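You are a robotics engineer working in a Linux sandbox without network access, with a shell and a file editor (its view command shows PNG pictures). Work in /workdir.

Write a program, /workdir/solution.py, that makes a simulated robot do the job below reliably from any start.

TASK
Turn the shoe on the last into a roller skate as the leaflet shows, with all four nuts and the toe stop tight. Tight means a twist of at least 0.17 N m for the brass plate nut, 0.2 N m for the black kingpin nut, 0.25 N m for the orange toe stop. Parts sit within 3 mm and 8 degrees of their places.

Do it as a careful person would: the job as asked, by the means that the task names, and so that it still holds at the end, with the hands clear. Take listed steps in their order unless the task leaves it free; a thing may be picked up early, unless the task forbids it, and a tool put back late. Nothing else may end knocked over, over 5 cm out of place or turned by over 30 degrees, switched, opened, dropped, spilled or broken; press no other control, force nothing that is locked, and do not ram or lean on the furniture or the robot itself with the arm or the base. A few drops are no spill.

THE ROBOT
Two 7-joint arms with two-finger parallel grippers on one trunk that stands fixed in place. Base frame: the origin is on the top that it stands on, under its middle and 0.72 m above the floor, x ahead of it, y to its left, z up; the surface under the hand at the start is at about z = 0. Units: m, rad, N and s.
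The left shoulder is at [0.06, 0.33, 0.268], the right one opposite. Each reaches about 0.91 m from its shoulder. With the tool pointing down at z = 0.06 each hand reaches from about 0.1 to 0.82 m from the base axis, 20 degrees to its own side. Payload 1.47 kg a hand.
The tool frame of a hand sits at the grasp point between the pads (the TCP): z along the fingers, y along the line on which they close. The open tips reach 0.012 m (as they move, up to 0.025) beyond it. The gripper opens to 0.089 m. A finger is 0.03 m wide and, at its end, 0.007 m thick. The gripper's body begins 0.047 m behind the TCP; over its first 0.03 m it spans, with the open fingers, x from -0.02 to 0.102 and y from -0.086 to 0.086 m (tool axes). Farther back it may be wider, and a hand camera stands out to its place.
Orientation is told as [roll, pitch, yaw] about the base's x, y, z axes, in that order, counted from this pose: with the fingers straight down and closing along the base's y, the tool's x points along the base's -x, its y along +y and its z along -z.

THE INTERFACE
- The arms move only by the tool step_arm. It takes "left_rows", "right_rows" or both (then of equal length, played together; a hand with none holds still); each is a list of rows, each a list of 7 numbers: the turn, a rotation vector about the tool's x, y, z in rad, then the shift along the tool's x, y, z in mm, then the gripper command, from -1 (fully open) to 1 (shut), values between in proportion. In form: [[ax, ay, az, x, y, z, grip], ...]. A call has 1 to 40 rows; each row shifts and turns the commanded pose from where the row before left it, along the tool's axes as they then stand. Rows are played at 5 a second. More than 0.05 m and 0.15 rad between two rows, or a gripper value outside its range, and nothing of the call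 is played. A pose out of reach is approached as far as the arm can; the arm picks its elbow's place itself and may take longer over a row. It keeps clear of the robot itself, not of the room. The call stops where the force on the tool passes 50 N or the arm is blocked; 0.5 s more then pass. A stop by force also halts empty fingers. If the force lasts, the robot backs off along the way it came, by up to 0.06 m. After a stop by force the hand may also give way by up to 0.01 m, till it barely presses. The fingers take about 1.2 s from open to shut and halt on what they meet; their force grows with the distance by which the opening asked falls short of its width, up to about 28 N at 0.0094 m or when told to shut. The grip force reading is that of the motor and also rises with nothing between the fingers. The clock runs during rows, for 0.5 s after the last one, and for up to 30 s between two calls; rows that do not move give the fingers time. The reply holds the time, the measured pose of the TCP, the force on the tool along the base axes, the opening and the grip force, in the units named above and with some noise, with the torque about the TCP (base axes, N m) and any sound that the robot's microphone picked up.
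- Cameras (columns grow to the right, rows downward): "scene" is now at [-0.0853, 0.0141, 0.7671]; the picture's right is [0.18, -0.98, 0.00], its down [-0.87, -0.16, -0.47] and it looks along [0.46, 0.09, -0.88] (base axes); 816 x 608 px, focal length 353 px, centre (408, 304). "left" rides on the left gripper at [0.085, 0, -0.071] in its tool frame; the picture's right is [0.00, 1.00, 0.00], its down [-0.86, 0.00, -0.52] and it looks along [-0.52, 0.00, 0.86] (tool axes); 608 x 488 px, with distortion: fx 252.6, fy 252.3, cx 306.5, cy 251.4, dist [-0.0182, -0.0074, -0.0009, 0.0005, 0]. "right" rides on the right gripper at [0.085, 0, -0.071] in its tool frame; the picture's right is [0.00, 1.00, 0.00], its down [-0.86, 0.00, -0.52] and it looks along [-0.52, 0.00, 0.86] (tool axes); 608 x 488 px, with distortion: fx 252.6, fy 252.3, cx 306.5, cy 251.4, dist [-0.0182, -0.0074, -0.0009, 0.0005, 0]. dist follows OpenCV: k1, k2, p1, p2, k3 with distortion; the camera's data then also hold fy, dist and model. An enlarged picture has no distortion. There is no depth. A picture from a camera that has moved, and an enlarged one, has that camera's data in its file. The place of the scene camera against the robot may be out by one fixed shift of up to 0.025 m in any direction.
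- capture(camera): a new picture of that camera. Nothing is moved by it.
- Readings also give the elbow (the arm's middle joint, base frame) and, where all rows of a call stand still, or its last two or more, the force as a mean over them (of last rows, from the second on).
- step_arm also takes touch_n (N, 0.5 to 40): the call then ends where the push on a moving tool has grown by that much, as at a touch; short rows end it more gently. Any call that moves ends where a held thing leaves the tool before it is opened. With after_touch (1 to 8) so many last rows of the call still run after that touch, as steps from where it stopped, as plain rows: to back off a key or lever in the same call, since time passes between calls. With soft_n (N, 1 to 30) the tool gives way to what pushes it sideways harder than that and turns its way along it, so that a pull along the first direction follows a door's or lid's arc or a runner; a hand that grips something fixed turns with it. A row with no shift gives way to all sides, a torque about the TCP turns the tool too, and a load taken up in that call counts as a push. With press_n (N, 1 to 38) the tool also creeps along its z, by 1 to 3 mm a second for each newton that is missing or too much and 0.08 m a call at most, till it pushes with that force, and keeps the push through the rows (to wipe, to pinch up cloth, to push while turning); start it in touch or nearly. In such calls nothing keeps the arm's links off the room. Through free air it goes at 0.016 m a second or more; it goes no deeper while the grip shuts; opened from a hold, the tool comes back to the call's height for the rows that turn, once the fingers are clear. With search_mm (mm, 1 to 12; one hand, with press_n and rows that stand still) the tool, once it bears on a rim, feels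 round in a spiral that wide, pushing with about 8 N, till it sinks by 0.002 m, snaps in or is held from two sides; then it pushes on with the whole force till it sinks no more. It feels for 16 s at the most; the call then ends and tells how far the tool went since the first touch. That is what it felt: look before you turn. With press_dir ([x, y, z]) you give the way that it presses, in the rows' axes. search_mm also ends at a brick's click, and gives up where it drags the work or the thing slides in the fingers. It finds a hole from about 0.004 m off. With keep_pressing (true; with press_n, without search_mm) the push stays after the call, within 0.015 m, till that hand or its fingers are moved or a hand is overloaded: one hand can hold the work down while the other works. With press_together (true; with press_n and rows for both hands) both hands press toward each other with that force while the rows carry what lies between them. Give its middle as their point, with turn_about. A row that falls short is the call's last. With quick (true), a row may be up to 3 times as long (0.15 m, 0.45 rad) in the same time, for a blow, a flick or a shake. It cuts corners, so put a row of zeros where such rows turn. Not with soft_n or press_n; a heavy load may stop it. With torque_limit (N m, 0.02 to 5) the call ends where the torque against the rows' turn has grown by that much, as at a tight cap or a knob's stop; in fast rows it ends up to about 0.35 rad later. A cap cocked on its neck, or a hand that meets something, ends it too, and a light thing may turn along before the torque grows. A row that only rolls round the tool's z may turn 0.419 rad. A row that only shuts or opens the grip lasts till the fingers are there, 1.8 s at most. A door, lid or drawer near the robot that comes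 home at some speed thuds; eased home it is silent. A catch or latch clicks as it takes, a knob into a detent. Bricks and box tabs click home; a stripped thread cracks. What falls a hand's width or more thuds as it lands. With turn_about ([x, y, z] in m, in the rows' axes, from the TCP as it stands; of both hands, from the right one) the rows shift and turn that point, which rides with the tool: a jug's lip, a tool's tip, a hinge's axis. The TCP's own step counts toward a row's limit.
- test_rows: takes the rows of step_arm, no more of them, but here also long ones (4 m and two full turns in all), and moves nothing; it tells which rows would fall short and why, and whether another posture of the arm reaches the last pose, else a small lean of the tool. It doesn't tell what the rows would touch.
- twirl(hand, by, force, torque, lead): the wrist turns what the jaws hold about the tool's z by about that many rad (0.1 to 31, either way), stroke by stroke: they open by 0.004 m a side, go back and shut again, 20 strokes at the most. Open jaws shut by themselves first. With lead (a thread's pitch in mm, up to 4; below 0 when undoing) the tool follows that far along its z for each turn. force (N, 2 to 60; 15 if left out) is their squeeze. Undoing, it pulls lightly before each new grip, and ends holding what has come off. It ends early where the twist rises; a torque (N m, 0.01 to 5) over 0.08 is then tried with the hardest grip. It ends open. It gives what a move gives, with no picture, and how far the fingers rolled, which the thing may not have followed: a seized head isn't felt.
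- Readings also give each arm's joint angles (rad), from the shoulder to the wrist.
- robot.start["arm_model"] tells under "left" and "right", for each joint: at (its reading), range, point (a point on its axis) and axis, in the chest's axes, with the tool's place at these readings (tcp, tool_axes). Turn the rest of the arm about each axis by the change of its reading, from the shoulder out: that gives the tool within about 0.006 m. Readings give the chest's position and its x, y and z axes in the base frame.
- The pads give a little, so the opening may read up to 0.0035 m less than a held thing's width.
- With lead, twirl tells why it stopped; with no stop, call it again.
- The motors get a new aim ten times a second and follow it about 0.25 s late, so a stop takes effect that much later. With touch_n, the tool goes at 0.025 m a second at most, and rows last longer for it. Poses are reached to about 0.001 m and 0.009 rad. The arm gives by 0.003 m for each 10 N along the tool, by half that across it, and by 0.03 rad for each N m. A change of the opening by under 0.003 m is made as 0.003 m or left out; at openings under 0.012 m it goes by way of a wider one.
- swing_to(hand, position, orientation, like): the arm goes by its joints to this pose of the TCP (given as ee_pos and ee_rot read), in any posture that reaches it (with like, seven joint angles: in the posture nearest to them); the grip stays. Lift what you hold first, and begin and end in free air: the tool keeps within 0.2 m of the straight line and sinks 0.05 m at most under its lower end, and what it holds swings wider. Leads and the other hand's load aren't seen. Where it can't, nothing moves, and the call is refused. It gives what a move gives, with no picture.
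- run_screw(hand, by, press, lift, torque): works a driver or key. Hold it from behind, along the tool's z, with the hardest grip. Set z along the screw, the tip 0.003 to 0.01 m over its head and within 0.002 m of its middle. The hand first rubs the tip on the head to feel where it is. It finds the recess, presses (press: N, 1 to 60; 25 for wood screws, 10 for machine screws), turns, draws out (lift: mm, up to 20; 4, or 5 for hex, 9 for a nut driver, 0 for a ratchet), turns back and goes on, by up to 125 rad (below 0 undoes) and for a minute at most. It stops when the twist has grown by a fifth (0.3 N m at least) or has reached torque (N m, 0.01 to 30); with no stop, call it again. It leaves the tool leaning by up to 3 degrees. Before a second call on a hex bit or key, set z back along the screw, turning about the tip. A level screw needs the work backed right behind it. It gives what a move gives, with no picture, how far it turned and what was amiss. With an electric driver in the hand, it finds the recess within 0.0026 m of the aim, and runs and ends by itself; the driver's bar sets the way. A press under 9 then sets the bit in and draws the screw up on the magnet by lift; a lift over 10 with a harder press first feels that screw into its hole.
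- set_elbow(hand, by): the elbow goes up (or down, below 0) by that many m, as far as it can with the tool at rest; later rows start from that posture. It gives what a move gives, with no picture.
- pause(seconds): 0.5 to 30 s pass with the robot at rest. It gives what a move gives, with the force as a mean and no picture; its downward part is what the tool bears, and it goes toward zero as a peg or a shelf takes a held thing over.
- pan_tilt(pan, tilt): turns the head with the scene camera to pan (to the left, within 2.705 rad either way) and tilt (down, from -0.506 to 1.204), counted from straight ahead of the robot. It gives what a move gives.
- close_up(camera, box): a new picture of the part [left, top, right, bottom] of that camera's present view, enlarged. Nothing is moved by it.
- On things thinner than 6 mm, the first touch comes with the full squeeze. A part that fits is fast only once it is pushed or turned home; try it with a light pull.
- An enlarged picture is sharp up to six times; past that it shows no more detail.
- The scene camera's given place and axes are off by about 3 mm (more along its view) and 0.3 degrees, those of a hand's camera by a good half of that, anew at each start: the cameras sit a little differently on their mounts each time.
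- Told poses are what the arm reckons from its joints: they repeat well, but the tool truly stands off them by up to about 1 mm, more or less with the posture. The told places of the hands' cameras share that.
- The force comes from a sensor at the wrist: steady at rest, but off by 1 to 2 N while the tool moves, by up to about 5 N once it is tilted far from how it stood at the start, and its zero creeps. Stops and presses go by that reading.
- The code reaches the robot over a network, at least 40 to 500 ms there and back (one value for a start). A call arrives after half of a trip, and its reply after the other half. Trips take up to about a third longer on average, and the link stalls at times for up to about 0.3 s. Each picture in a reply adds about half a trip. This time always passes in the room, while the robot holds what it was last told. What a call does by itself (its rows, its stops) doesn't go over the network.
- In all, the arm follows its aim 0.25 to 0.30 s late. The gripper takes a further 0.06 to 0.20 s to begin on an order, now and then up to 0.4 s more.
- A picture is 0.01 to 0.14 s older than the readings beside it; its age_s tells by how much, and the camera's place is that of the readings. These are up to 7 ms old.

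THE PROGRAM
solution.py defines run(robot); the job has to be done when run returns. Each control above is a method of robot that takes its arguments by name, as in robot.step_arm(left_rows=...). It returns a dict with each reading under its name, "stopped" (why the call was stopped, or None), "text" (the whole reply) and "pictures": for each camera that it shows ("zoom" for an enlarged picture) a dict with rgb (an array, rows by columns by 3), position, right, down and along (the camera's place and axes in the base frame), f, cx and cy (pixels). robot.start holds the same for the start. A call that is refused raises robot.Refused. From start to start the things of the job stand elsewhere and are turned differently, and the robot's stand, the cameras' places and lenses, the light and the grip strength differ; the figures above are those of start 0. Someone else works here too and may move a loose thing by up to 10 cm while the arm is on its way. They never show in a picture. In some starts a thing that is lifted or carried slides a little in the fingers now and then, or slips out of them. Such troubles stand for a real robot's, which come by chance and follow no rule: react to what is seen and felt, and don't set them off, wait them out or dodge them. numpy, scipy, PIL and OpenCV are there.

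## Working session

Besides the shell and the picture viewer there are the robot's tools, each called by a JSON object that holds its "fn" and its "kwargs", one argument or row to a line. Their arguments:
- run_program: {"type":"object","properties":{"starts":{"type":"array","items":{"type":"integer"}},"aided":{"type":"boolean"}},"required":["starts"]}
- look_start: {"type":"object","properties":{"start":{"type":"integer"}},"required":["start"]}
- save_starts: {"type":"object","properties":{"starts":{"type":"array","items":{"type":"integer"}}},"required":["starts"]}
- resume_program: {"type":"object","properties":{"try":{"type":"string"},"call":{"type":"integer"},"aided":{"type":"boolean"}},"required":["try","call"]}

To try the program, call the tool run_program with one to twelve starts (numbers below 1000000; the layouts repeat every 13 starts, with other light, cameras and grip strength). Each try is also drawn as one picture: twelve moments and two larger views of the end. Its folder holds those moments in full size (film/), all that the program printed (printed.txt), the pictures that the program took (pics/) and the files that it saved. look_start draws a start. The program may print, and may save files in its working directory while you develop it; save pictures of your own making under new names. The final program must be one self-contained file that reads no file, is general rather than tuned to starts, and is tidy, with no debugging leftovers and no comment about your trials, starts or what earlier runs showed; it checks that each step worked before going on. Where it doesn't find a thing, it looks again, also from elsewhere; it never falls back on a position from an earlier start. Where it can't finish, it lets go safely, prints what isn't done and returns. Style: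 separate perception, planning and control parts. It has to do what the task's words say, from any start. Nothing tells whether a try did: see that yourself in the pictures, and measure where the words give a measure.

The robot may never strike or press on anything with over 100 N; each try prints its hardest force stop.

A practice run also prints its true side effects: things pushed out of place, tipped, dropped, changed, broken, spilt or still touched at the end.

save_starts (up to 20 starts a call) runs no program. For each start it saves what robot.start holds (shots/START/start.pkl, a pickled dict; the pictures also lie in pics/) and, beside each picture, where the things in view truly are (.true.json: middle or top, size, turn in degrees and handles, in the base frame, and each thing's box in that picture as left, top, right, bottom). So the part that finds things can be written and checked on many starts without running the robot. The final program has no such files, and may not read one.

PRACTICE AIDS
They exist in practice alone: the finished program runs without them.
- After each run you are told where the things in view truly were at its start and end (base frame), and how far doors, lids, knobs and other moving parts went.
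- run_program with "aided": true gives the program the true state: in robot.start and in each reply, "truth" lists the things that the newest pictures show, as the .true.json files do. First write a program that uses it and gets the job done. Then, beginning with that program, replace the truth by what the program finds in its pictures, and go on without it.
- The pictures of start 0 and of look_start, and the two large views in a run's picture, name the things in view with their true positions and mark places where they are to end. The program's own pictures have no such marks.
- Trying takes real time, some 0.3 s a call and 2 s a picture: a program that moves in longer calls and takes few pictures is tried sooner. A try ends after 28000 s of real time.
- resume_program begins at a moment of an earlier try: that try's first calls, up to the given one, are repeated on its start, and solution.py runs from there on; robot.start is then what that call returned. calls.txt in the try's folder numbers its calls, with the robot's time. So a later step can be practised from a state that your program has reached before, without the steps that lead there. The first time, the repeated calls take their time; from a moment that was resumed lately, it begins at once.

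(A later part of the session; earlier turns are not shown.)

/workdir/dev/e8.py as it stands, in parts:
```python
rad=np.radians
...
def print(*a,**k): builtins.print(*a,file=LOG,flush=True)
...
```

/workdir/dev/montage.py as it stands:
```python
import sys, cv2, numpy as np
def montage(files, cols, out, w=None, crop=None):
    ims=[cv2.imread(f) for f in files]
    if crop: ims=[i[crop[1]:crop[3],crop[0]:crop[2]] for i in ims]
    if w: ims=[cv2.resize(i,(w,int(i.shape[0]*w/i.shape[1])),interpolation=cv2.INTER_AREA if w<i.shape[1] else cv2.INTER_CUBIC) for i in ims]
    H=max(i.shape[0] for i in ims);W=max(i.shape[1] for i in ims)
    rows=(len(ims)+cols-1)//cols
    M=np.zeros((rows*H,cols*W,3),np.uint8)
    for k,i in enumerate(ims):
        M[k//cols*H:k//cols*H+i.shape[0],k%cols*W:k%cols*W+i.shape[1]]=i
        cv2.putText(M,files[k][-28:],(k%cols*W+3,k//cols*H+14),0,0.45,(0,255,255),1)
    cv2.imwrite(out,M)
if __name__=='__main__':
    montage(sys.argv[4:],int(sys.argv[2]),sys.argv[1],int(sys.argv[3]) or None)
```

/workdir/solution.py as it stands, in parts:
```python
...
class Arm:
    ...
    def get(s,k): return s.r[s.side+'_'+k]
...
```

```bash
cd /workdir
mkdir -p src; cat > src/a_geometry.py <<'E'
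"""Builds a roller skate on the shoe that sits on the last, step by step as the leaflet shows.

Lengths are in mm and angles in degrees, except for joint angles (rad) and at the robot's
interface.  A pose is a 4 x 4 matrix.  The file has five parts: geometry, the kit, perception,
planning and control.
"""
import itertools
from dataclasses import dataclass
from functools import cached_property, lru_cache

import cv2
import numpy as np
from scipy.spatial.transform import Rotation


class Trouble(Exception):
    """Something did not work out; the text says what."""


# =================================================================================================
# Geometry
# =================================================================================================

X, Y, Z = np.eye(3)
DOWN = np.diag([-1.0, 1.0, -1.0, 1.0])      # the tool, pointing down and closing along y


def shift(x=0.0, y=0.0, z=0.0):
    pose = np.eye(4)
    pose[:3, 3] = x, y, z
    return pose


def spin(vector):
    """The turn by a rotation vector in rad."""
    pose = np.eye(4)
    pose[:3, :3] = cv2.Rodrigues(np.array(vector, float))[0]
    return pose


def turn(axis, degrees):
    return spin(unit(axis) * np.radians(degrees))


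def rotation_vector(pose):
    return Rotation.from_matrix(pose[:3, :3]).as_rotvec()


def inverse(pose):
    return np.linalg.inv(pose)


def carry(pose, points):
    """Points given in the frame of a pose, told in the frame that the pose is told in."""
    return np.asarray(points, float) @ pose[:3, :3].T + pose[:3, 3]


def place_of(pose):
    return pose[:3, 3].copy()


def moved_to(pose, place):
    pose = pose.copy()
    pose[:3, 3] = place
    return pose


def length(vectors):
    return np.linalg.norm(vectors, axis=-1)


def unit(vectors):
    vectors = np.asarray(vectors, float)
    return vectors / np.maximum(length(vectors), 1e-9)[..., None]


def angle_between(a, b):
    return np.degrees(np.arccos(np.clip(unit(a) @ unit(b), -1, 1)))


def tilt_of(pose):
    return angle_between(pose[:3, 2], Z)


def heading_of(pose):
    return np.degrees(np.arctan2(pose[1, 0], pose[0, 0]))


def aligning(a, b):
    """The smallest turn that takes direction a to direction b."""
    axis = np.cross(a, b)
    if length(axis) < 1e-9:
        axis = np.cross(a, X if abs(unit(a)[0]) < 0.9 else Y)
    return turn(axis, angle_between(a, b))


def gap_between(a, b):
    """How far apart two poses are: (mm, degrees)."""
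    return length(a[:3, 3] - b[:3, 3]), np.degrees(length(rotation_vector(inverse(a) @ b)))


def spaced(low, high, step):
    """The middles of the pieces that a stretch falls into, each a step long at the most."""
    count = max(1, int(np.ceil(abs(high - low) / step)))
    return low + (high - low) * (np.arange(count) + 0.5) / count


class Box:
    """A solid between limits in x, y and z."""

    def __init__(self, x, y, z):
        self.low, self.high = np.sort(np.array([x, y, z], float)).T

    def holds(self, points):
        return ((points > self.low) & (points < self.high)).all(-1)

    def creases(self, step):
        """Rows of point, tangent and the normals of the two faces that meet there."""
        rows = []
        for a, b, c in ((0, 1, 2), (1, 2, 0), (2, 0, 1)):
            for sign_b, sign_c in itertools.product((-1, 1), repeat=2):
                for along in spaced(self.low[a], self.high[a], step):
                    point = np.empty(3)
                    point[a] = along
                    point[b] = (self.high if sign_b > 0 else self.low)[b]
                    point[c] = (self.high if sign_c > 0 else self.low)[c]
                    rows.append([point, np.eye(3)[a], sign_b * np.eye(3)[b], sign_c * np.eye(3)[c]])
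        return np.array(rows)

    def limbs(self, eye, step):
        return np.empty((0, 4, 3))

    def skin(self, step):
        """Points all over the surface."""
        ticks = [np.linspace(a, b, 1 + int(np.ceil((b - a) / step))) for a, b in zip(self.low, self.high)]
        points = np.stack(np.meshgrid(*ticks), -1).reshape(-1, 3)
        return points[~self.holds(points)]


class Lathe:
    """A solid turned about the z axis of a frame, from (radius, height) pairs, bottom to top."""

    def __init__(self, profile, frame=np.eye(4), bore=0.0):
        self.profile, self.frame, self.bore = np.array(profile, float), frame, bore
        self.back = inverse(frame)

    def holds(self, points):
        local = carry(self.back, points)
        radius = np.hypot(local[..., 0], local[..., 1])
        outer = np.interp(local[..., 2], self.profile[:, 1], self.profile[:, 0], left=-1, right=-1)
        return (radius < outer) & (radius >= self.bore)

    @cached_property
    def section(self):
        """The corners of the cut through one side, and the normal of the face after each."""
        corners = np.vstack([[self.bore, self.profile[0, 1]], self.profile, [self.bore, self.profile[-1, 1]]])
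        sides = unit(np.roll(corners, -1, 0) - corners)
        return corners, np.stack([sides[:, 1], -sides[:, 0]], 1)

    def _rows(self, angles, corner, tangent, first, second):
        outward = np.stack([np.cos(angles), np.sin(angles), 0 * angles], -1)
        point, first, second = (v[..., :1] * outward + v[..., 1:] * Z for v in (corner, first, second))
        along = np.cross(Z, outward) if tangent is None else tangent[0] * outward + tangent[1] * Z
        rows = np.stack([point, along, first, second], 1) @ self.frame[:3, :3].T
        rows[:, 0] += self.frame[:3, 3]
        return rows

    def creases(self, step):
        corners, normals = self.section
        return np.concatenate([
            self._rows(spaced(0, 2 * np.pi, min(step / corner[0], 0.4)), corner, None, normals[i - 1], normals[i])
            for i, corner in enumerate(corners) if corner[0] > 0])

    def limbs(self, eye, step):
        """Rows as for creases, along the lines where the round faces turn away from the eye."""
        x, y, z = carry(self.back, eye)
        corners, normals = self.section
        rows = [np.empty((0, 4, 3))]
        for low, high, normal in zip(corners[1:-2], corners[2:-1], normals[1:-2]):
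            cosine = (normal @ low - normal[1] * z) / max(normal[0] * np.hypot(x, y), 1e-9)
            if abs(cosine) < 0.95:
                points = low + spaced(0, 1, step / length(high - low))[:, None] * (high - low)
                for sign in (-1, 1):
                    angles = np.full(len(points), np.arctan2(y, x) + sign * np.arccos(cosine))
                    rows.append(self._rows(angles, points, unit(high - low), normal, normal))
        return np.concatenate(rows)

    def skin(self, step):
        corners, normals = self.section
        rows = []
        for low, high, normal in zip(corners[:-1], corners[1:], normals):
            for corner in np.linspace(low, high, 1 + int(np.ceil(length(high - low) / step)))[:-1]:
                angles = spaced(0, 2 * np.pi, min(step / max(corner[0], 1e-3), 0.8))
                rows.append(self._rows(angles, corner, None, normal, normal)[:, 0])
        return np.concatenate(rows)


class Slab:
    """A solid between two heights, over a polygon whose corners run anticlockwise."""

    def __init__(self, corners, z):
        self.corners, self.z = np.array(corners, float), z

    def covers(self, points):
        x, y = points[..., 0, None], points[..., 1, None]
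        (x0, y0), (x1, y1) = self.corners.T, np.roll(self.corners, -1, 0).T
        crossing = ((y0 > y) != (y1 > y)) & (x < x0 + (y - y0) * (x1 - x0) / (y1 - y0 + 1e-12))
        return crossing.sum(-1) % 2 == 1

    def holds(self, points):
        inside = (points[..., 2] > self.z[0]) & (points[..., 2] < self.z[1])
        inside[inside] = self.covers(points[inside])
        return inside

    def creases(self, step):
        rows = []
        for a, b in zip(self.corners, np.roll(self.corners, -1, 0)):
            along = unit([*(b - a), 0])
            for share in spaced(0, 1, step / length(b - a)):
                for z, face in zip(self.z, (-Z, Z)):
                    rows.append([[*(a + share * (b - a)), z], along, np.cross(along, Z), face])
        return np.array(rows)

    def limbs(self, eye, step):
        return np.empty((0, 4, 3))

    def skin(self, step):
        rim = self.creases(step)[::2, 0]
        walls = [rim * (1, 1, 0) + z * Z for z in np.linspace(*self.z, 1 + int(np.ceil(np.ptp(self.z) / step)))]
        ticks = [spaced(low, high, step) for low, high in zip(self.corners.min(0), self.corners.max(0))]
        top = np.stack(np.meshgrid(*ticks, [self.z[1]]), -1).reshape(-1, 3)
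        return np.concatenate([*walls, top[self.covers(top)]])


class Shape:
    """Solids that make up one rigid thing; step is the spacing of the points along its edges."""

    def __init__(self, *solids, step=2.0):
        self.solids, self.step = solids, step

    def holds(self, points):
        return np.any([solid.holds(points) for solid in self.solids], axis=0)

    @cached_property
    def skin(self):
        return np.concatenate([solid.skin(2 * self.step) for solid in self.solids])

    @cached_property
    def creases(self):
        rows = np.concatenate([solid.creases(self.step) for solid in self.solids])
        points, _, first, second = rows.transpose(1, 0, 2)
        flush = self.holds(points + 0.2 * first - 0.1 * second) | self.holds(points + 0.2 * second - 0.1 * first)
        return rows[~flush]

    def edges(self, eye, screens=()):
        """Points and tangents of the edges that an eye sees past some (shape, pose) screens."""
        towards = unit(eye - self.creases[:, 0])
        first, second = (np.sum(self.creases[:, i] * towards, 1) for i in (2, 3))
        sharp = np.sum(self.creases[:, 2] * self.creases[:, 3], 1) < 0.6
        shown = (np.maximum(first, second) > 0) & (sharp | (np.minimum(first, second) < 0))
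        rows = np.concatenate([self.creases[shown], *(solid.limbs(eye, self.step) for solid in self.solids)])
        rows = rows[self.in_sight(rows[:, 0] + 0.2 * (rows[:, 2] + rows[:, 3]), eye, screens)]
        return rows[:, 0], rows[:, 1]

    def in_sight(self, points, eye, screens=()):
        rays = points[:, None] + unit(eye - points)[:, None] * np.linspace(0.6, 8.5, 14)[:, None] ** 2
        hidden = self.holds(rays)
        for shape, pose in screens:
            hidden |= shape.holds(carry(inverse(pose), rays))
        return ~hidden.any(1)
E
python3 - <<'E'
import sys; sys.path.insert(0,'/workdir/dev')
from grid import *
import glob
print(sorted(glob.glob('/workdir/runs/010_start*/pics/01*png')))
E
python3 dev/montage.py dev/m1.png 3 0 runs/011_start3/pics/{071_right,072_zoom,079_zoom,085_zoom}.png runs/010_start1/pics/01*_zoom.png $(ls runs/011_start4/pics/*zoom.png | tail -n 9 | sed -n '1p;2p;3p;9p')
```

```text
['/workdir/runs/010_start0/pics/011_left.png', '/workdir/runs/010_start0/pics/012_zoom.png', '/workdir/runs/010_start1/pics/011_left.png', '/workdir/runs/010_start1/pics/012_zoom.png', '/workdir/runs/010_start5/pics/012_left.png', '/workdir/runs/010_start5/pics/013_zoom.png', '/workdir/runs/010_start8/pics/012_left.png', '/workdir/runs/010_start8/pics/013_zoom.png']
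```

View /workdir/dev/m1.png

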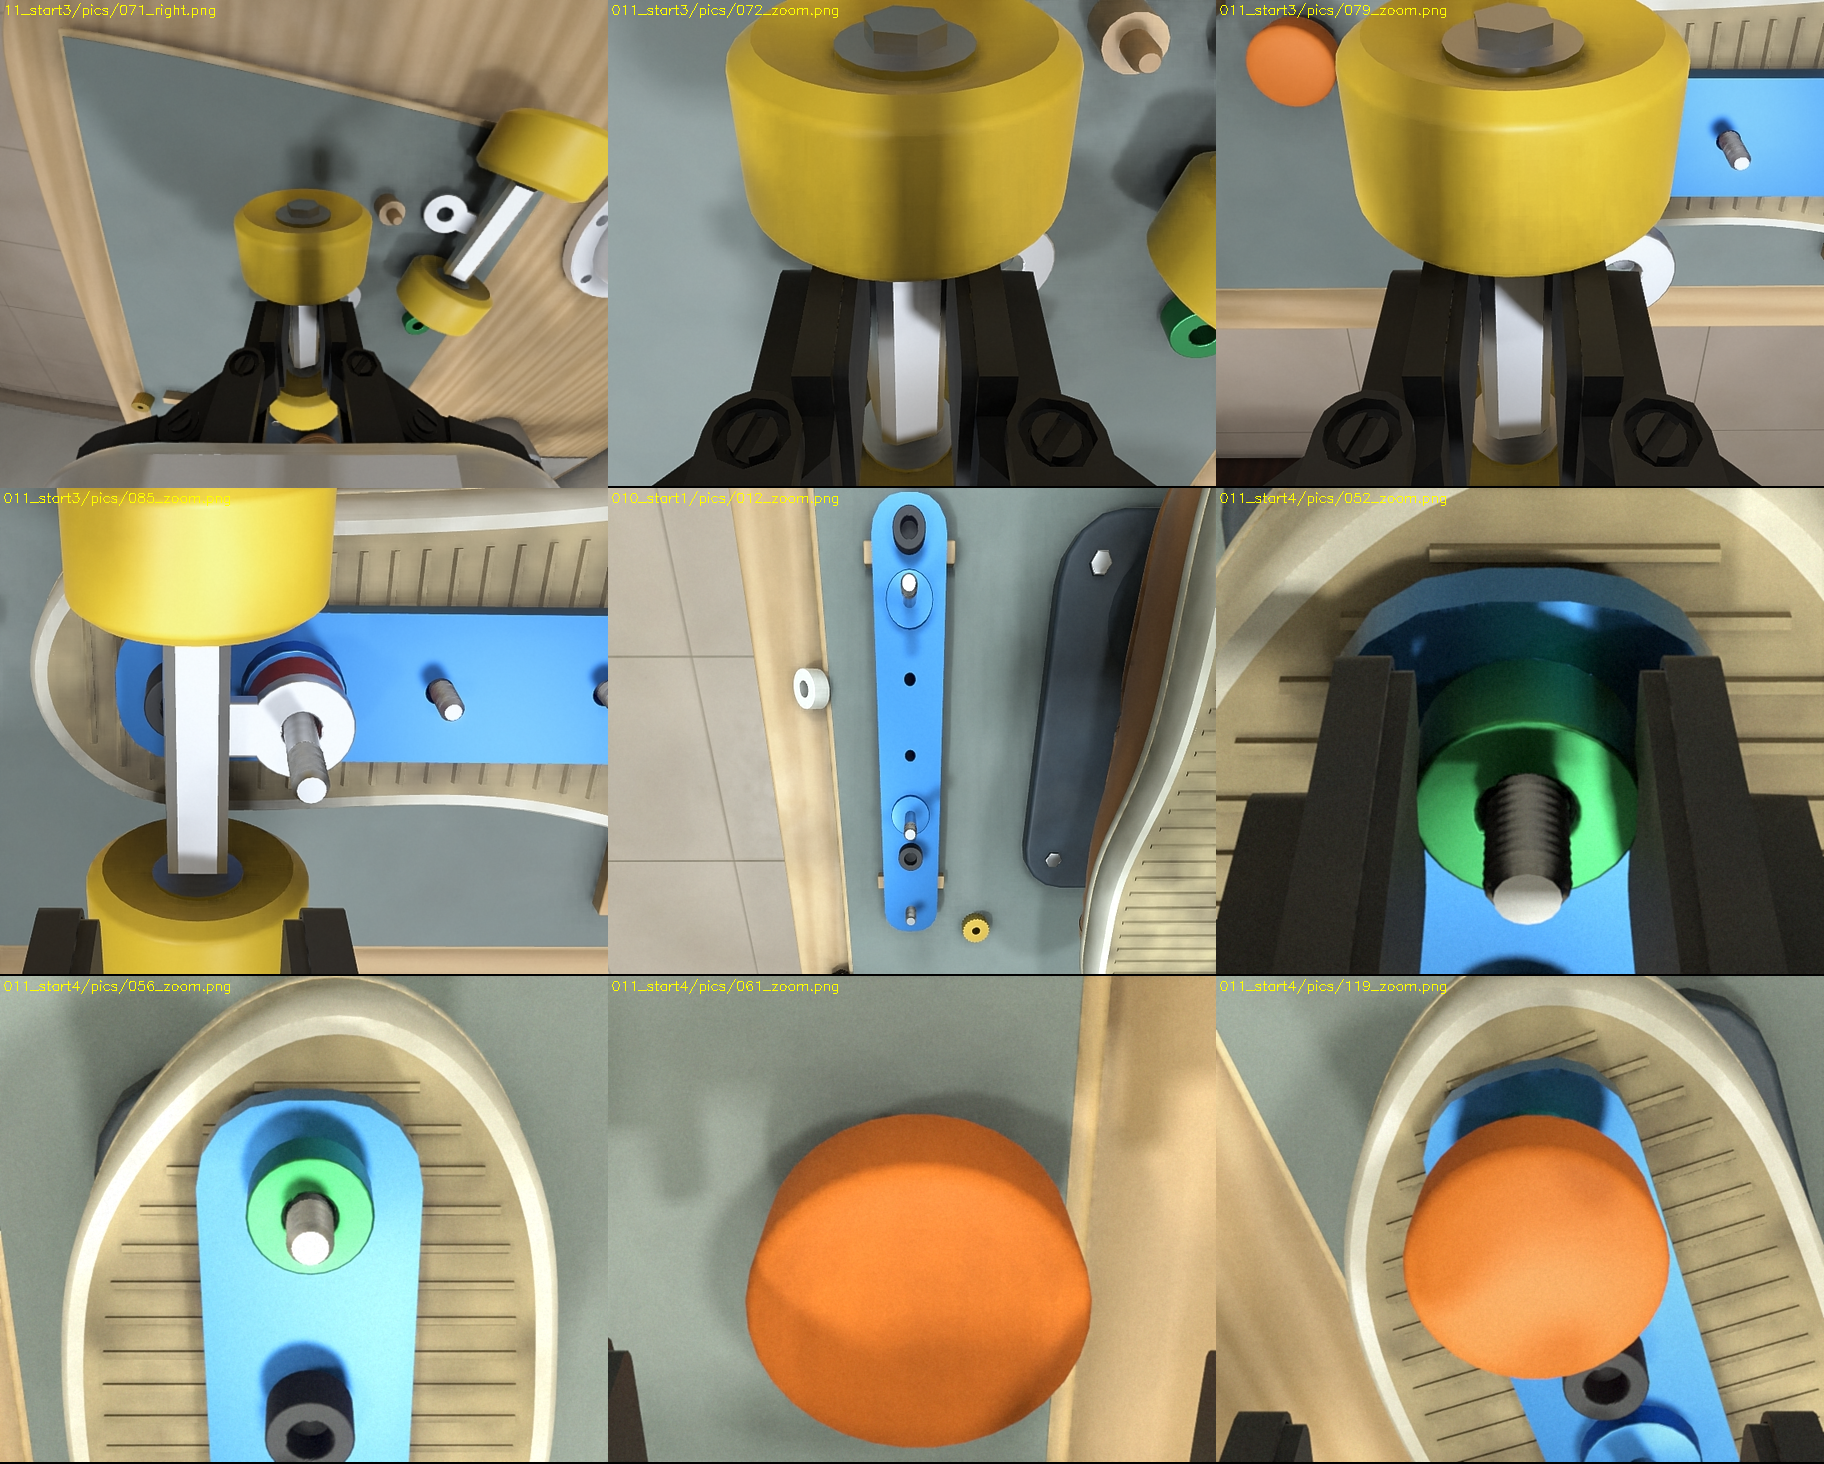

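```bash
cd /workdir; cat > src/b_kit.py <<'E'


# =================================================================================================
# The kit: the shapes of the parts, of the shoe on its board and of the hand
# =================================================================================================

@dataclass(frozen=True, eq=False)
class Part:
    name: str
    shape: Shape
    width: float            # where the jaws take it
    height: float
    count: int = 2
    twist: float = 0.0      # N m that count as tight


def tube(diameter, low, high, frame=np.eye(4), hole=0.0):
    return Lathe([(diameter / 2, low), (diameter / 2, high)], frame, hole / 2)


def pin(diameter, low, high, x):
    radius = diameter / 2
    return Lathe([(radius, low), (radius, high - 2), (radius - 1.2, high)], shift(x))


def ring(name, diameter, height, hole, **more):
    shape = Shape(tube(diameter, -height / 2, height / 2, hole=hole), step=1.5)
    return Part(name, shape, diameter, height, **more)


def rounded(x, y, radius):
    """The corners of a rectangle with rounded ends."""
    middles = [(x[1] - radius, y[1] - radius), (x[0] + radius, y[1] - radius),
               (x[0] + radius, y[0] + radius), (x[1] - radius, y[0] + radius)]
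    return [np.add(middle, radius * turn(Z, 90 * quarter + angle)[:2, 0])
            for quarter, middle in enumerate(middles) for angle in np.linspace(0, 90, 5)]


# The shoe's frame lies on the sole, midway between its studs, with x towards the toe.  It is the
# frame of the seated plate, too.
STUD_X, KINGPIN_X, CUP_X, TOE_X = 21.0, 58.0, 86.0, 129.0
STUD_TIP, KINGPIN_TIP, TOE_TIP = 18.0, 57.0, 27.0
TABLE_TOP, BOARD_TOP, SOLE_TOP = 0.0, 11.0, 151.0       # in the robot's frame
BOARD_X, BOARD_Y = (-402.0, 434.0), (-199.0, 99.0)

PLATE = Part("plate", Shape(
    Slab(rounded((-103, 147), (-20, 20), 16), (0, 6)),
    *(tube(26, 6, 10, shift(side * KINGPIN_X)) for side in (-1, 1)),
    *(pin(8, 10, KINGPIN_TIP, side * KINGPIN_X) for side in (-1, 1)),
    *(tube(18, 6, 18, shift(side * CUP_X), 8.4) for side in (-1, 1)),
    pin(8, 6, TOE_TIP, TOE_X)), width=40, height=6, count=1)

# A truck's frame lies in the middle of its axle (y), with x towards the eye for the kingpin.
EYE_X, WHEEL_Y, WHEEL_SIZE, TRUCK_DROOP = 24.5, 46.5, 54.0, 23.0
TRUCK = Part("truck", Shape(
    *(Lathe([(22.5, -13.5), (27, -10), (27, 10), (22.5, 13.5)], shift(y=side * WHEEL_Y) @ turn(X, 90))
      for side in (-1, 1)),
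    Box((-7, 7), (-33, 33), (-5, 4)), Box((-4.5, 4.5), (-33, 33), (-5, 7)),
    tube(25, -12, -7, shift(EYE_X), 9)), width=14, height=WHEEL_SIZE)

BRASS = ring("brass nut", 21, 12, 6.5, twist=0.17)
RED = ring("red cushion", 24, 12, 9)
WHITE = ring("white cushion", 22, 12, 9)
RETAINER = ring("retainer", 26, 5, 9)
BLACK = ring("black nut", 25, 13, 8.5, twist=0.2)
GREEN = ring("green spacer", 22, 10, 9, count=1)
TOE_STOP = Part("toe stop", Shape(tube(26, -16, -2, hole=8.5), tube(42, -2, 16)),
                width=42, height=32, count=1, twist=0.25)
RINGS = (BRASS, RED, WHITE, RETAINER, BLACK, GREEN)

STUDS = Shape(*(pin(6, 0, STUD_TIP, side * STUD_X) for side in (-1, 1)), step=1.0)
SHOE_HALF_WIDTHS = [(-129, 8), (-120, 28), (-100, 41), (-60, 45), (0, 46), (70, 56), (110, 51), (140, 34), (160, 10)]
FLOOR = BOARD_TOP - SOLE_TOP                             # the board's top in the shoe's frame
SHOE = Shape(
    Slab([(x, -y) for x, y in SHOE_HALF_WIDTHS] + SHOE_HALF_WIDTHS[::-1], (FLOOR, 0)),
    Slab(rounded((-96, 108), (-63, 63), 25), (FLOOR, FLOOR + 12)), step=3.5)
STANDS = Shape(                                          # battens, blocks and pegs on the board
    *(Box((x - 5, x + 5), (-170, -120), (FLOOR, FLOOR + 10)) for x in (-78, 103)),
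    *(Box((x - 6, x + 6), (-38, -2), (FLOOR, FLOOR + 8)) for x in (335, 397)),
    *(tube(diameter, FLOOR, FLOOR + height, shift(x, -5))
      for x in (-234.5, -349) for diameter, height in ((17, 15), (7, 32))))

CAMERA_PLACE = np.array([85.0, 0.0, -71.0])              # in the tool's frame
WIDEST_OPENING = 89.0


def finger_reach(opening):
    """How far the fingertips stand out beyond the TCP."""
    return np.sqrt(55.0 ** 2 - (opening / 2 - 9) ** 2) - 30.3


@lru_cache(maxsize=None)
def hand_shape(narrow, wide):
    """The room that the hand takes while its opening goes from narrow to wide."""
    tip, root, inner, outer = finger_reach(narrow), finger_reach(wide), narrow / 2, wide / 2
    finger = [((-15.5, 15.5), (inner, outer + 7), (root - 38, tip)),
              ((-8.5, 8.5), (inner, outer + 14), (root - 38, tip - 9)),
              ((-14.5, 14.5), (inner, outer + 16.5), (root - 44, tip - 38)),
              ((-14.5, 14.5), (min(inner, 15), outer + 22), (root - 49, tip - 44)),
              ((-14.5, 14.5), (min(inner, 10), outer + 34), (-47, tip - 49)),
              ((-8.0, 8.0), (inner, min(outer + 53, 87)), (-90, tip - 59))]
    body = [((-23, 31), (-53, 53), (-90, -46)), ((-38, 38), (-53, 53), (-155, -90)),
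            ((-56, -23), (-19, 19), (-122, -78)), ((73, 111), (-22, 22), (-101, -62)),
            ((31, 80), (-8, 8), (-128, -85)), ((-42, 42), (-42, 42), (-290, -155))]
    return Shape(*(Box(x, np.multiply(y, side), z) for x, y, z in finger for side in (-1, 1)),
                 *(Box(*limits) for limits in body))
E
cat > src/d_motion.py <<'E'


# =================================================================================================
# Planning: the arm's postures, the free room, and ways through it
# =================================================================================================

class Kinematics:
    """Where a seven-joint arm's tool is for given joint angles, and the other way round."""

    def __init__(self, model, chest):
        self.zero = np.array(model["at"])
        self.low, self.high = np.array(model["range"]).T
        self.points = carry(chest, 1000 * np.array(model["point"]))
        self.axes = unit(model["axis"]) @ chest[:3, :3].T
        tool = shift(*(1000 * np.array(model["tcp"])))
        tool[:3, :3] = Rotation.from_matrix(np.array(model["tool_axes"]).T).as_matrix()
        self.tool = chest @ tool
        self.shoulder = self.points[0]
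        self.sense = np.sign(self.axes[0, 2])

    def forward(self, joints):
        """The tool's pose, and a point on each joint's axis and its direction."""
        rotation, offset = np.eye(3), np.zeros(3)
        points, axes = np.empty((2, 7, 3))
        for i, change in enumerate(joints - self.zero):
            points[i], axes[i] = rotation @ self.points[i] + offset, rotation @ self.axes[i]
            rotation = rotation @ cv2.Rodrigues(change * self.axes[i])[0]
            offset = points[i] - rotation @ self.points[i]
        pose = shift(*offset)
        pose[:3, :3] = rotation
        return pose @ self.tool, points, axes

    def solve(self, goal, joints, keep_swivel=False):
        """The joint angles near the given ones that bring the tool to a pose, or None."""
        joints = np.array(joints, float)
        for _ in range(25):
            pose, points, axes = self.forward(joints)
            error = np.r_[(goal - pose)[:3, 3] / 300, rotation_vector(goal @ inverse(pose))]
            if length(error) < 3e-4:
                return joints
            jacobian = np.vstack([np.cross(axes, pose[:3, 3] - points).T / 300, axes.T])
            jacobian[:, 2] *= not keep_swivel
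            change = jacobian.T @ np.linalg.solve(jacobian @ jacobian.T + 1e-3 * np.eye(6), error)
            joints += change / max(1, np.abs(change).max() / 0.5)
            joints[:6] = np.clip(joints, self.low, self.high)[:6]
        return None

    def slack(self, joints):
        """How far the joints are from the ends of their ranges."""
        return min((joints - self.low).min(), (self.high - joints).min())

    def bearing(self, place):
        return np.arctan2(*(place - self.shoulder)[1::-1])

    def posture(self, goal, swivels=(0.0,)):
        """Elbow-up joint angles for a tool pose that leave every joint some play, or None."""
        bearing = self.bearing(carry(goal, (0, 0, -240)))
        roll = (bearing - np.arctan2(-goal[1, 0], -goal[0, 0])) % (2 * np.pi) - np.pi
        for swivel in swivels:
            guess = [self.sense * bearing - swivel, -0.3, swivel, 2.4, 0, 1.0, self.sense * roll]
            joints = self.solve(goal, guess, keep_swivel=True)
            if joints is not None:
                joints[6] = (joints[6] + np.pi) % (2 * np.pi) - np.pi
                if self.slack(joints) > 0.06 and abs(joints[4]) < 2.0:
                    return joints
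        return None

    def follow(self, joints, goal):
        """The joint angles after a straight move to a pose, or None if a joint runs out."""
        start = self.forward(joints)[0]
        steps = 1 + int(gap_between(start, goal)[0] / 30)
        turning = rotation_vector(inverse(start) @ goal)
        for share in np.arange(1, steps + 1) / steps:
            place = start[:3, 3] + share * (goal - start)[:3, 3]
            after = self.solve(moved_to(start @ spin(share * turning), place), joints)
            if after is None or self.slack(after) < 0.02 or np.abs(after - joints).max() > 0.6:
                return None
            joints = after
        return joints

    def raised(self, joints, height):
        """A posture above the given one with the tool upright and the wrist rolled alike."""
        place = place_of(self.forward(joints)[0])
        bearing = self.bearing(place)
        radius = np.clip(length((place - self.shoulder)[:2]), 260, 560)
        place = self.shoulder * (1, 1, 0) + (radius * np.cos(bearing), radius * np.sin(bearing), height)
        yaw = bearing - np.pi - self.sense * np.clip(joints[6], -2.9, 2.9)
        return self.posture(shift(*place) @ spin(yaw * Z) @ DOWN)


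def post(place, radius, top):
    return Shape(tube(2 * radius, 0, top, shift(*place[:2])), step=10).skin


def load_box(part, held):
    """The box, in the tool's frame, around a part that is held at a pose."""
    points = carry(held, part.shape.skin)
    return Box(*zip(points.min(0), points.max(0)))


class Room:
    """Everything that the hand must keep clear of, as points, above the table and the board."""

    def __init__(self, shoe, posts, things):
        self.to_shoe = inverse(shoe)
        fixed = [carry(shoe, shape.skin) for shape in (SHOE, STUDS, STANDS)]
        self.points = np.concatenate([*fixed, *posts, *(carry(pose, shape.skin) for shape, pose in things)])

    def on_board(self, points, margin=0.0):
        x, y = np.moveaxis(carry(self.to_shoe, points), -1, 0)[:2]
        return ((x > BOARD_X[0] - margin) & (x < BOARD_X[1] + margin)
                & (y > BOARD_Y[0] - margin) & (y < BOARD_Y[1] + margin))

    def height_of(self, points, margin=1.0):
        """How far the lowest of some points is above the board or the table."""
        return (points[:, 2] - np.where(self.on_board(points, margin), BOARD_TOP, TABLE_TOP)).min()

    def clearance(self, boxes, tool, sweep=np.zeros(3), enough=30.0):
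        """The least distance to the things from boxes on the tool, while it shifts along its axes."""
        low = np.array([box.low for box in boxes]) + np.minimum(sweep, 0)
        high = np.array([box.high for box in boxes]) + np.maximum(sweep, 0)
        points = carry(inverse(tool), self.points)
        points = points[((points > low.min(0) - enough) & (points < high.max(0) + enough)).all(1), None]
        gaps = np.maximum(np.maximum(low - points, points - high), 0)
        return np.sqrt(np.einsum("ijk,ijk->ij", gaps, gaps).min(initial=enough ** 2))

    def arm_clearance(self, arm, joints, boxes):
        """The least distance from the hand and the forearm to anything, the floor included."""
        tool, points, _ = arm.forward(joints)
        forearm = np.linspace(points[3], points[5], 5)
        links = length(self.points[::3, None] - forearm).min() - 60
        corners = np.array([list(itertools.product(*zip(box.low, box.high))) for box in boxes]).reshape(-1, 3)
        return min(self.clearance(boxes, tool), links, self.height_of(carry(tool, corners), 10))

    def sees(self, eye, target):
        """Whether nothing tall stands between an eye and a target."""
        offsets = self.points[self.points[:, 2] > target[2] + 45] - target
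        line = unit(eye - target)
        offsets = offsets[offsets @ line < length(eye - target)]
        return length(np.cross(offsets, line)).min(initial=np.inf) > 16


TRAVEL_HEIGHT = 300.0


def routes(room, arm, start, goal, boxes):
    """Lists of postures that lead by joint moves from start to goal, the best first."""
    def clearance(a, b):
        steps = 2 + int(max(np.abs(b - a)[:6].max() / 0.06, abs(b - a)[6] / 0.2))
        return min(room.arm_clearance(arm, joints, boxes) for joints in np.linspace(a, b, steps))

    wanted = min(18.0, *(0.85 * room.arm_clearance(arm, end, boxes) for end in (start, goal)))
    up, over = arm.raised(start, TRAVEL_HEIGHT), arm.raised(goal, TRAVEL_HEIGHT)
    unrolled = None if over is None else arm.raised(np.r_[start[:6], over[6]], TRAVEL_HEIGHT)
    second_best = []
    for vias in ([], [up], [over], [up, over], [up, unrolled, over]):
        if all(via is not None for via in vias):
            route = [*vias, goal]
            least = min(clearance(a, b) for a, b in zip([start, *vias], route))
            if least >= max(wanted, 4):
                yield route
            elif least >= 4:
                second_best.append((-least, len(second_best), route))
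    yield from (route for *_, route in sorted(second_best))


def travel_time(start, goal):
    return max(np.abs(goal - start)[:6].max(), 0.5 * abs(goal - start)[6])


def viewpoints(room, arm, joints, target, height, boxes):
    """Postures from which the hand's camera looks down at a target, the handiest first."""
    for extra, aside in ((0, 0), (0, 45), (60, 20), (60, 85), (130, 20), (130, 110)):
        found = []
        for yaw in range(0, 360, 20):
            eye = shift(*target) @ shift(z=height + extra) @ turn(Z, yaw) @ DOWN @ shift(aside)
            tool = eye @ shift(*-CAMERA_PLACE)
            if room.clearance(boxes, tool) >= 22 and room.sees(place_of(eye), target):
                posture = arm.posture(tool)
                if posture is not None:
                    found.append(posture)
        yield from sorted(found, key=lambda posture: travel_time(joints, posture))[:3]
E
cat > src/f_arm.py <<'E'


# =================================================================================================
# Control: one arm
# =================================================================================================

class Arm:
    """Moves one arm and reads it, in mm and in poses."""

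    def __init__(self, robot, side):
        self.robot, self.side, self.reply = robot, side, robot.start
        chest = shift(*(1000 * np.array(robot.start["chest position"])))
        chest[:3, :3] = np.array(robot.start["chest axes"]).T
        self.kinematics = Kinematics(robot.start["arm_model"][side], chest)
        self.aim = self.tool                    # the commanded pose
        self.opening = self.width               # the commanded opening
        self.camera_error = np.zeros(3)         # in the tool's frame

    def read(self, name):
        return np.array(self.reply[f"{self.side}_{name}"], float)

    @property
    def tool(self):
        pose = shift(*(1000 * self.read("ee_pos")))
        pose[:3, :3] = Rotation.from_euler("xyz", self.read("ee_rot")).as_matrix()
        return pose @ DOWN

    @property
    def joints(self):
        return self.read("joint angles")

    @property
    def width(self):
        return 1000 * float(self.read("grip_width"))

    def row(self, change=np.eye(4)):
        grip = np.clip(1 - 2 * self.opening / WIDEST_OPENING, -1, 1)
        return [float(value) for value in (*rotation_vector(change), *change[:3, 3], grip)]

    def rows_to(self, goal, step=35.0, turning=0.13):
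        """Rows for a straight move from the commanded pose."""
        vector = rotation_vector(inverse(self.aim) @ goal)
        count = max(1, int(np.ceil(max(gap_between(self.aim, goal)[0] / step, length(vector) / turning))))
        poses = [moved_to(self.aim @ spin(share * vector), self.aim[:3, 3] + share * (goal - self.aim)[:3, 3])
                 for share in np.linspace(0, 1, count + 1)]
        return [self.row(inverse(a) @ b) for a, b in zip(poses, poses[1:])]

    def play(self, rows, **options):
        """Plays rows and returns why they were stopped, or None."""
        for first in range(0, len(rows), 40):
            batch = rows[first:first + 40]
            self.reply = self.robot.step_arm(**{f"{self.side}_rows": batch}, **options)
            if self.reply["stopped"] or "press_n" in options:
                self.aim = self.tool
                return self.reply["stopped"]
            for row in batch:
                self.aim = self.aim @ shift(*row[3:6]) @ spin(row[:3])
        return None

    def move(self, goal, step=35.0, **options):
        return self.play(self.rows_to(goal, step), **options)

    def settle(self, goal, within=0.35):
        """Moves to a pose and takes out what the arm's friction leaves of the way."""
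        stopped = self.move(goal, 15)
        for _ in range(3):
            error = (goal - self.tool)[:3, 3]
            if stopped or length(error[:2]) < within:
                break
            stopped = self.move(shift(*error) @ self.aim)
        return stopped

    def grip(self, opening):
        self.opening = opening
        self.play([self.row()])

    def swing(self, joints):
        """Goes to a posture by the joints; False if the robot will not."""
        goal = self.kinematics.forward(joints)[0]
        orientation = Rotation.from_matrix((goal @ DOWN)[:3, :3]).as_euler("xyz")
        try:
            self.reply = self.robot.swing_to(hand=self.side, position=(place_of(goal) / 1000).tolist(),
                                             orientation=orientation.tolist(), like=joints.tolist())
        except self.robot.Refused:
            return False
        self.aim = self.tool if self.reply["stopped"] else goal
        return not self.reply["stopped"]
E
cat > dev/collect.py <<'E'

import builtins, json, time
LOG=open('log.txt','w')
def log(*a): builtins.print(*a,file=LOG,flush=True)
META=[]
def zoom(robot,a,X,half,tag):
    T=a.tool; d=carry(inverse(T),X)-CAMERA_PLACE
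    z=d@[-0.519,0,0.855]; u=306.5+252.6*d[1]/z; v=251.4+252.3*(d@[-0.855,0,-0.519])/z
    h=max(252.6*half/z,41); w=h*608/488
    u=np.clip(u,w,608-w); v=np.clip(v,h,488-h)
    r=robot.close_up(camera=a.side,box=[int(u-w),int(v-h),int(u+w),int(v+h)]); note(a,tag,r,'zoom')
def note(a,tag,r,cam):
    META.append(dict(tag=tag,cam=cam,side=a.side,tool=a.tool.tolist(),w=a.width,truth=r.get('truth'),pos=np.array(r['pictures'][cam]['position']).tolist()))
    json.dump(META,open('meta.json','w'))
    return r
def wide(robot,a,tag): return note(a,tag,robot.capture(camera=a.side),a.side)
def go(room,a,q):
    boxes=hand_shape(round(a.opening),round(a.opening)).solids
    for route in routes(room,a.kinematics,a.joints,q,boxes):
        t=a.reply['t']
        if all(a.swing(v) for v in route):
            log(a.side,'went',len(route),place_of(a.tool).round(),q.round(2),'off',np.abs(a.joints-q).max().round(3),np.round(gap_between(a.tool,a.aim),2),'t',a.reply['t']); return True
        log('refused/stopped',a.reply['stopped'])
    log('no route',q.round(2)); return False
def run(robot):
    arms={s:Arm(robot,s) for s in ('left','right')}; L,R=arms.values()
    truth={}
    def take(r):
        for t in r['truth']: truth[t['name'],tuple(np.round(np.array(t['centre'])*50))]=t
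    take(robot.start)
    c=[t for t in truth.values() if t['name']=='skate shoe'][0]['centre']
    shoe=shift(c[0]*1000,c[1]*1000-16,151)@turn(Z,90)
    posts=[post((0,0),55,700)]+[post(a.kinematics.shoulder,55,330) for a in arms.values()]
    room=Room(shoe,posts[:1],[])
    def at(a,p,yaw):
        q=a.kinematics.posture(shift(*p)@turn(Z,yaw)@DOWN)
        if q is None: log('no posture',p,yaw); return False
        return go(room,a,q)
    P=place_of(shoe)
    at(R,(290,-280,330),-25); take(wide(robot,R,'survey')); at(R,(400,-250,330),-90); take(wide(robot,R,'survey')); at(R,(330,-430,330),-120); take(wide(robot,R,'survey'))
    at(L,(290,300,330),25); take(wide(robot,L,'survey')); at(L,(400,330,330),90); take(wide(robot,L,'survey'))
    at(L,(430,P[1],330),0); take(wide(robot,L,'survey'));  at(L,(210,P[1]+40,330),0); take(wide(robot,L,'survey'))
    at(L,(330,430,330),120); take(wide(robot,L,'survey'))
    take(note(L,'scene',robot.capture(camera='scene'),'scene'))
    for a,yaws in ((L,(0,90,180,270)),(R,(-270,-180,-90,0))):
        at(a,P+(0,60 if a is L else -60,170),0 if a is L else -180); take(wide(robot,a,'shoe'))
        for yaw in yaws:
            at(a,P+(0,0,75),yaw); zoom(robot,a,P+(0,0,9),36,'studs')
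        at(a,(330,430 if a is L else -430,330),120 if a is L else -120)
    things=[]
    for t in truth.values():
        if t['name']!='skate shoe':
            s=np.array(t['size'])*500
            things.append((Shape(Box((-s[0],s[0]),(-s[1],s[1]),(-s[2],s[2])),step=4),shift(*np.array(t['centre'])*1000)@turn(Z,t['yaw'])))
    room=Room(shoe,posts[:1],things)
    rng=np.random.default_rng(int(robot.start['left_ee_pos'][0]*1e4))
    for a in (L,R):
        a.grip(36); boxes=hand_shape(36,36).solids
        for t in sorted(truth.values(),key=lambda t:t['centre'][1]):
            p=np.array(t['centre'])*1000
            if t['name']=='skate shoe' or (p[1]>-60)!=(a is L): continue
            big='truck'==t['name'][-5:] or 'plate'==t['name'][-5:]
            half=135 if 'plate'==t['name'][-5:] else 85 if big else 40
            log(t['name'],p); t0=time.process_time()
            for q in viewpoints(room,a.kinematics,a.joints,p,200 if big else 170,boxes):
                if go(room,a,q): break
            else: log('no view'); continue
            log('cpu',round(time.process_time()-t0,2))
            wide(robot,a,t['name']); zoom(robot,a,p+rng.normal(0,2,3),half,t['name'])
            options=[]
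            for yaw in range(0,360,15):
                if big and abs((yaw-t['yaw']-(0 if half>100 else 90)+90)%180-90)>8: continue
                for lean in (0,12,24):
                  for way in ((0,) if lean==0 else (-1,1)):
                    T=shift(*p)@turn(Z,yaw)@turn(Y,lean*way)@DOWN@shift(z=-100 if big else -85)
                    if room.clearance(boxes,T)>20:
                        q=a.kinematics.posture(T)
                        if q is not None: options.append((lean/6+travel_time(a.joints,q)+rng.uniform(0,1),len(options),q))
            for _,_,q in sorted(options)[:2]:
                if go(room,a,q):
                    zoom(robot,a,p+rng.normal(0,1,3),half,t['name'])
                    r=robot.test_rows(**{a.side+'_rows':[[0,0,0,0,0,30,0]]*2}); log(r['text'][:300], {k:v for k,v in r.items() if k not in('text','pictures','truth')} if t['name'].startswith('green') else '')
                    break
            else: log('no second view')
        at(a,(330,430 if a is L else -430,330),120 if a is L else -120)
E
cat src/a_geometry.py src/b_kit.py src/d_motion.py src/f_arm.py dev/collect.py > solution.py
cat > dev/fake.py <<'E'
"""kinematic stand-in for dry runs"""
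import pickle,json,glob,numpy as np,copy
from scipy.spatial.transform import Rotation as Rot
class Fake:
    class Refused(Exception): pass
    def __init__(s,S,n):
        s.S=S; s.start=pickle.load(open(f'/workdir/shots/{n}/start.pkl','rb')); th={}
        for f in glob.glob(f'/workdir/shots/{n}/pics/*.true.json'):
            for t in json.load(open(f))['things']: th[t['name'],tuple(t['centre'])]=t
        s.start['truth']=list(th.values()); s.r=dict(s.start)
        s.k={a:S.Arm(s,a).kinematics for a in ('left','right')}
    def set(s,a,q):
        T=s.k[a].forward(q)[0]; s.r=dict(s.r); s.r[a+'_joint angles']=list(q); s.r[a+'_ee_pos']=list(T[:3,3]/1000); s.r[a+'_ee_rot']=list(Rot.from_matrix((T@s.S.DOWN)[:3,:3]).as_euler('xyz')); s.r['t']+=2; return s.r
    def swing_to(s,hand,position,orientation,like): return s.set(hand,np.array(like))
    def step_arm(s,**k): return s.r
    def test_rows(s,**k): return s.r
    def capture(s,camera): return s.r
    def close_up(s,camera,box): r=dict(s.r); r['pictures']={'zoom':r['pictures'][camera]}; return r
E
mkdir -p /tmp/dry; cd /tmp/dry; time python3 - <<'E'
import sys; sys.path[:0]=['/workdir','/workdir/dev']
import solution as S, fake
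S.run(fake.Fake(S,3))
E
cut -c1-150 log.txt | grep -v '^t:\|^left_\|^right_' | head -90
```

```text
right went 1 [ 290. -280.  330.] [ 0.21 -0.84  0.    2.42  0.    1.56 -2.49] off 0.0 [0. 0.] t 2.0
right went 1 [ 400. -250.  330.] [ 0.23 -0.44  0.    2.17 -0.    1.41 -1.34] off 0.0 [0. 0.] t 4.0
right went 1 [ 330. -430.  330.] [-0.36 -0.65  0.    2.32 -0.    1.47 -1.4 ] off 0.0 [0. 0.] t 6.0
left went 1 [290. 300. 330.] [ 0.13 -0.85  0.    2.43  0.    1.57 -2.58] off 0.0 [0. 0.] t 8.0
left went 1 [400. 330. 330.] [ 0.   -0.47  0.    2.2   0.    1.42 -1.57] off 0.0 [0. 0.] t 10.0
left went 1 [430.  34. 330.] [ 0.67 -0.02  0.    1.77  0.    1.39 -2.47] off 0.0 [0. 0.] t 12.0
left went 1 [210.  74. 330.] [ 1.04 -0.62  0.    2.3   0.    1.46 -2.1 ] off 0.0 [0. 0.] t 14.0
left went 1 [330. 430. 330.] [-0.35 -0.65  0.    2.32  0.    1.47 -1.4 ] off 0.0 [0. 0.] t 16.0
left went 1 [267.  94. 321.] [ 0.85 -0.56  0.    2.29  0.    1.42 -2.29] off 0.0 [0. 0.] t 18.0
left went 1 [267.  34. 226.] [ 0.96 -0.36  0.    2.41  0.    1.1  -2.18] off 0.0 [0. 0.] t 20.0
left went 1 [267.  34. 226.] [ 0.96 -0.36  0.    2.41  0.    1.1  -0.61] off 0.0 [0. 0.] t 22.0
left went 1 [267.  34. 226.] [ 0.96 -0.36  0.    2.41  0.    1.1   0.96] off 0.0 [0. 0.] t 24.0
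left went 1 [267.  34. 226.] [ 0.96 -0.36  0.    2.41  0.    1.1   2.53] off 0.0 [0. 0.] t 26.0
left went 1 [330. 430. 330.] [-0.35 -0.65  0.    2.32  0.    1.47 -1.4 ] off 0.0 [0. 0.] t 28.0
right went 1 [267. -26. 321.] [ 0.97 -0.38  0.    2.15 -0.    1.37  0.97] off 0.0 [0. 0.] t 30.0
right went 1 [267.  34. 226.] [ 1.05 -0.16  0.    2.22 -0.    1.08  2.62] off 0.0 [0. 0.] t 32.0
right went 1 [267.  34. 226.] [ 1.05 -0.16  0.    2.23 -0.    1.08  1.05] off 0.0 [0. 0.] t 34.0
right went 1 [267.  34. 226.] [ 1.05 -0.16  0.    2.23 -0.    1.08 -0.52] off 0.0 [0. 0.] t 36.0
right went 1 [267.  34. 226.] [ 1.05 -0.16  0.    2.22 -0.    1.08 -2.09] off 0.0 [0. 0.] t 38.0
right went 1 [ 330. -430.  330.] [-0.36 -0.65  0.    2.32 -0.    1.47 -1.4 ] off 0.0 [0. 0.] t 40.0
brass plate nut [463. -33.  17.]
left went 1 [478.  51. 116.] [ 0.59  0.25  0.    2.07  0.    0.82 -1.16] off 0.0 [0. 0.] t 42.0
cpu 0.05
left went 1 [480. -28. 100.] [0.65 0.51 0.   1.71 0.19 1.06 0.8 ] off 0.0 [0. 0.] t 44.0
blue skate plate [412.  53.  49.]
left went 2 [369. -21. 178.] [0.85 0.05 0.   2.13 0.   0.96 1.9 ] off 0.0 [0. 0.] t 48.0
cpu 0.05
left went 1 [412.  53. 149.] [0.67 0.03 0.   2.25 0.   0.86 2.24] off 0.0 [0. 0.] t 50.0
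red truck cushion [464. 175.  17.]
left went 1 [479.  91. 116.] [0.52 0.19 0.   2.15 0.   0.8  2.26] off 0.0 [0. 0.] t 52.0
cpu 0.03
left went 1 [482. 175. 100.] [0.32 0.25 0.   2.09 0.08 1.   0.27] off 0.0 [0. 0.] t 54.0
white truck cushion [434. 226.  17.]
left went 2 [391. 300. 116.] [ 0.09 -0.28  0.    2.68  0.    0.74 -0.96] off 0.0 [0. 0.] t 58.0
cpu 0.05
left went 1 [434. 226. 102.] [ 0.27 -0.06  0.    2.51  0.    0.69 -1.56] off 0.0 [0. 0.] t 60.0
black kingpin nut [176. 311.  17.]
left went 1 [256. 340. 116.] [-0.05 -0.97  0.    3.09  0.    1.02 -2.84] off 0.0 [0. 0.] t 62.0
cpu 0.13
left went 1 [206. 328.  95.] [-0.19 -0.63  0.    2.98  0.14  1.19 -2.89] off 0.0 [0. 0.] t 64.0
brass plate nut [360. 347.  17.]
left went 1 [375. 431. 116.] [-0.31 -0.29  0.    2.69  0.    0.74 -2.05] off 0.0 [0. 0.] t 66.0
cpu 0.04
left went 1 [360. 347. 102.] [-0.06 -0.37  0.    2.81  0.    0.7  -1.37] off 0.0 [0. 0.] t 68.0
cushion retainer [287. 369.  21.]
left went 1 [302. 453. 120.] [-0.47 -0.55  0.    2.87  0.    0.81 -2.21] off 0.0 [0. 0.] t 70.0
cpu 0.05
left went 1 [287. 369. 106.] [-0.17 -0.72  0.    3.02  0.    0.84 -1.74] off 0.0 [0. 0.] t 72.0
black kingpin nut [402. 372.  17.]
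left went 1 [337. 427. 116.] [-0.34 -0.44  0.    2.81  0.    0.77 -1.03] off 0.0 [0. 0.] t 74.0
cpu 0.03
left went 1 [402. 372. 102.] [-0.12 -0.2   0.    2.66  0.    0.68 -0.65] off 0.0 [0. 0.] t 76.0
red truck cushion [231. 384.  17.]
left went 1 [216. 468. 116.] [-0.72 -0.88  0.    3.06  0.    0.96 -2.12] off 0.0 [0. 0.] t 78.0
cpu 0.07
left went 1 [240. 399. 100.] [-0.48 -0.69  0.    2.99  0.13  1.02 -2.66] off 0.0 [0. 0.] t 80.0
cushion retainer [287. 431.  21.]
left went 1 [272. 515. 120.] [-0.72 -0.5   0.    2.84  0.    0.8  -2.11] off 0.0 [0. 0.] t 82.0
cpu 0.04
left went 1 [287. 431. 106.] [-0.42 -0.62  0.    2.96  0.    0.79 -1.73] off 0.0 [0. 0.] t 84.0
white truck cushion [415. 449.  17.]
left went 1 [350. 504. 116.] [-0.54 -0.26  0.    2.67  0.    0.74 -1.24] off 0.0 [0. 0.] t 86.0
cpu 0.04
left went 1 [415. 449. 102.] [-0.32 -0.1   0.    2.56  0.    0.69 -1.37] off 0.0 [0. 0.] t 88.0
left went 1 [330. 430. 330.] [-0.35 -0.65  0.    2.32  0.    1.47 -1.4 ] off 0.0 [0. 0.] t 90.0
skate truck [ 222. -313.   35.]
right went 1 [ 287. -368.  164.] [-0.16 -0.85  0.    2.9  -0.    1.09 -2.61] off 0.0 [0. 0.] t 92.0
cpu 0.04
right went 1 [ 222. -292.  133.] [ 0.48 -1.09  0.    3.08 -0.2   1.26 -1.02] off 0.0 [0. 0.] t 94.0
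skate truck [ 314. -264.   35.]
right went 1 [ 249. -319.  164.] [ 0.06 -1.09  0.    3.   -0.    1.24 -0.64] off 0.0 [0. 0.] t 96.0
cpu 0.04
right went 1 [ 314. -264.  135.] [ 0.25 -0.63  0.    2.87 -0.    0.89 -1.58] off 0.0 [0. 0.] t 98.0
green toe spacer [ 211. -216.   16.]
right went 1 [ 276. -271.  115.] [ 0.27 -0.78  0.    3.02 -0.    0.9  -2.18] off 0.0 [0. 0.] t 100.0
cpu 0.06
right went 1 [ 206. -199.   99.] [ 0.9  -0.74  0.    3.03 -0.2   0.98 -0.81] off 0.0 [0. 0.] t 102.0
orange toe stop [ 296. -156.   27.]
right went 2 [ 231. -211.  126.] [ 0.61 -0.91  0.    3.04 -0.    1.01 -0.09] off 0.0 [0. 0.] t 106.0
cpu 0.05
right went 1 [ 296. -156.  112.] [ 0.64 -0.43  0.    2.82 -0.    0.75 -0.94] off 0.0 [0. 0.] t 108.0
right went 1 [ 330. -430.  330.] [-0.36 -0.65  0.    2.32 -0.    1.47 -1.4 ] off 0.0 [0. 0.] t 110.0
real	0m5.009s
user	0m4.933s
sys	0m0.151s
```

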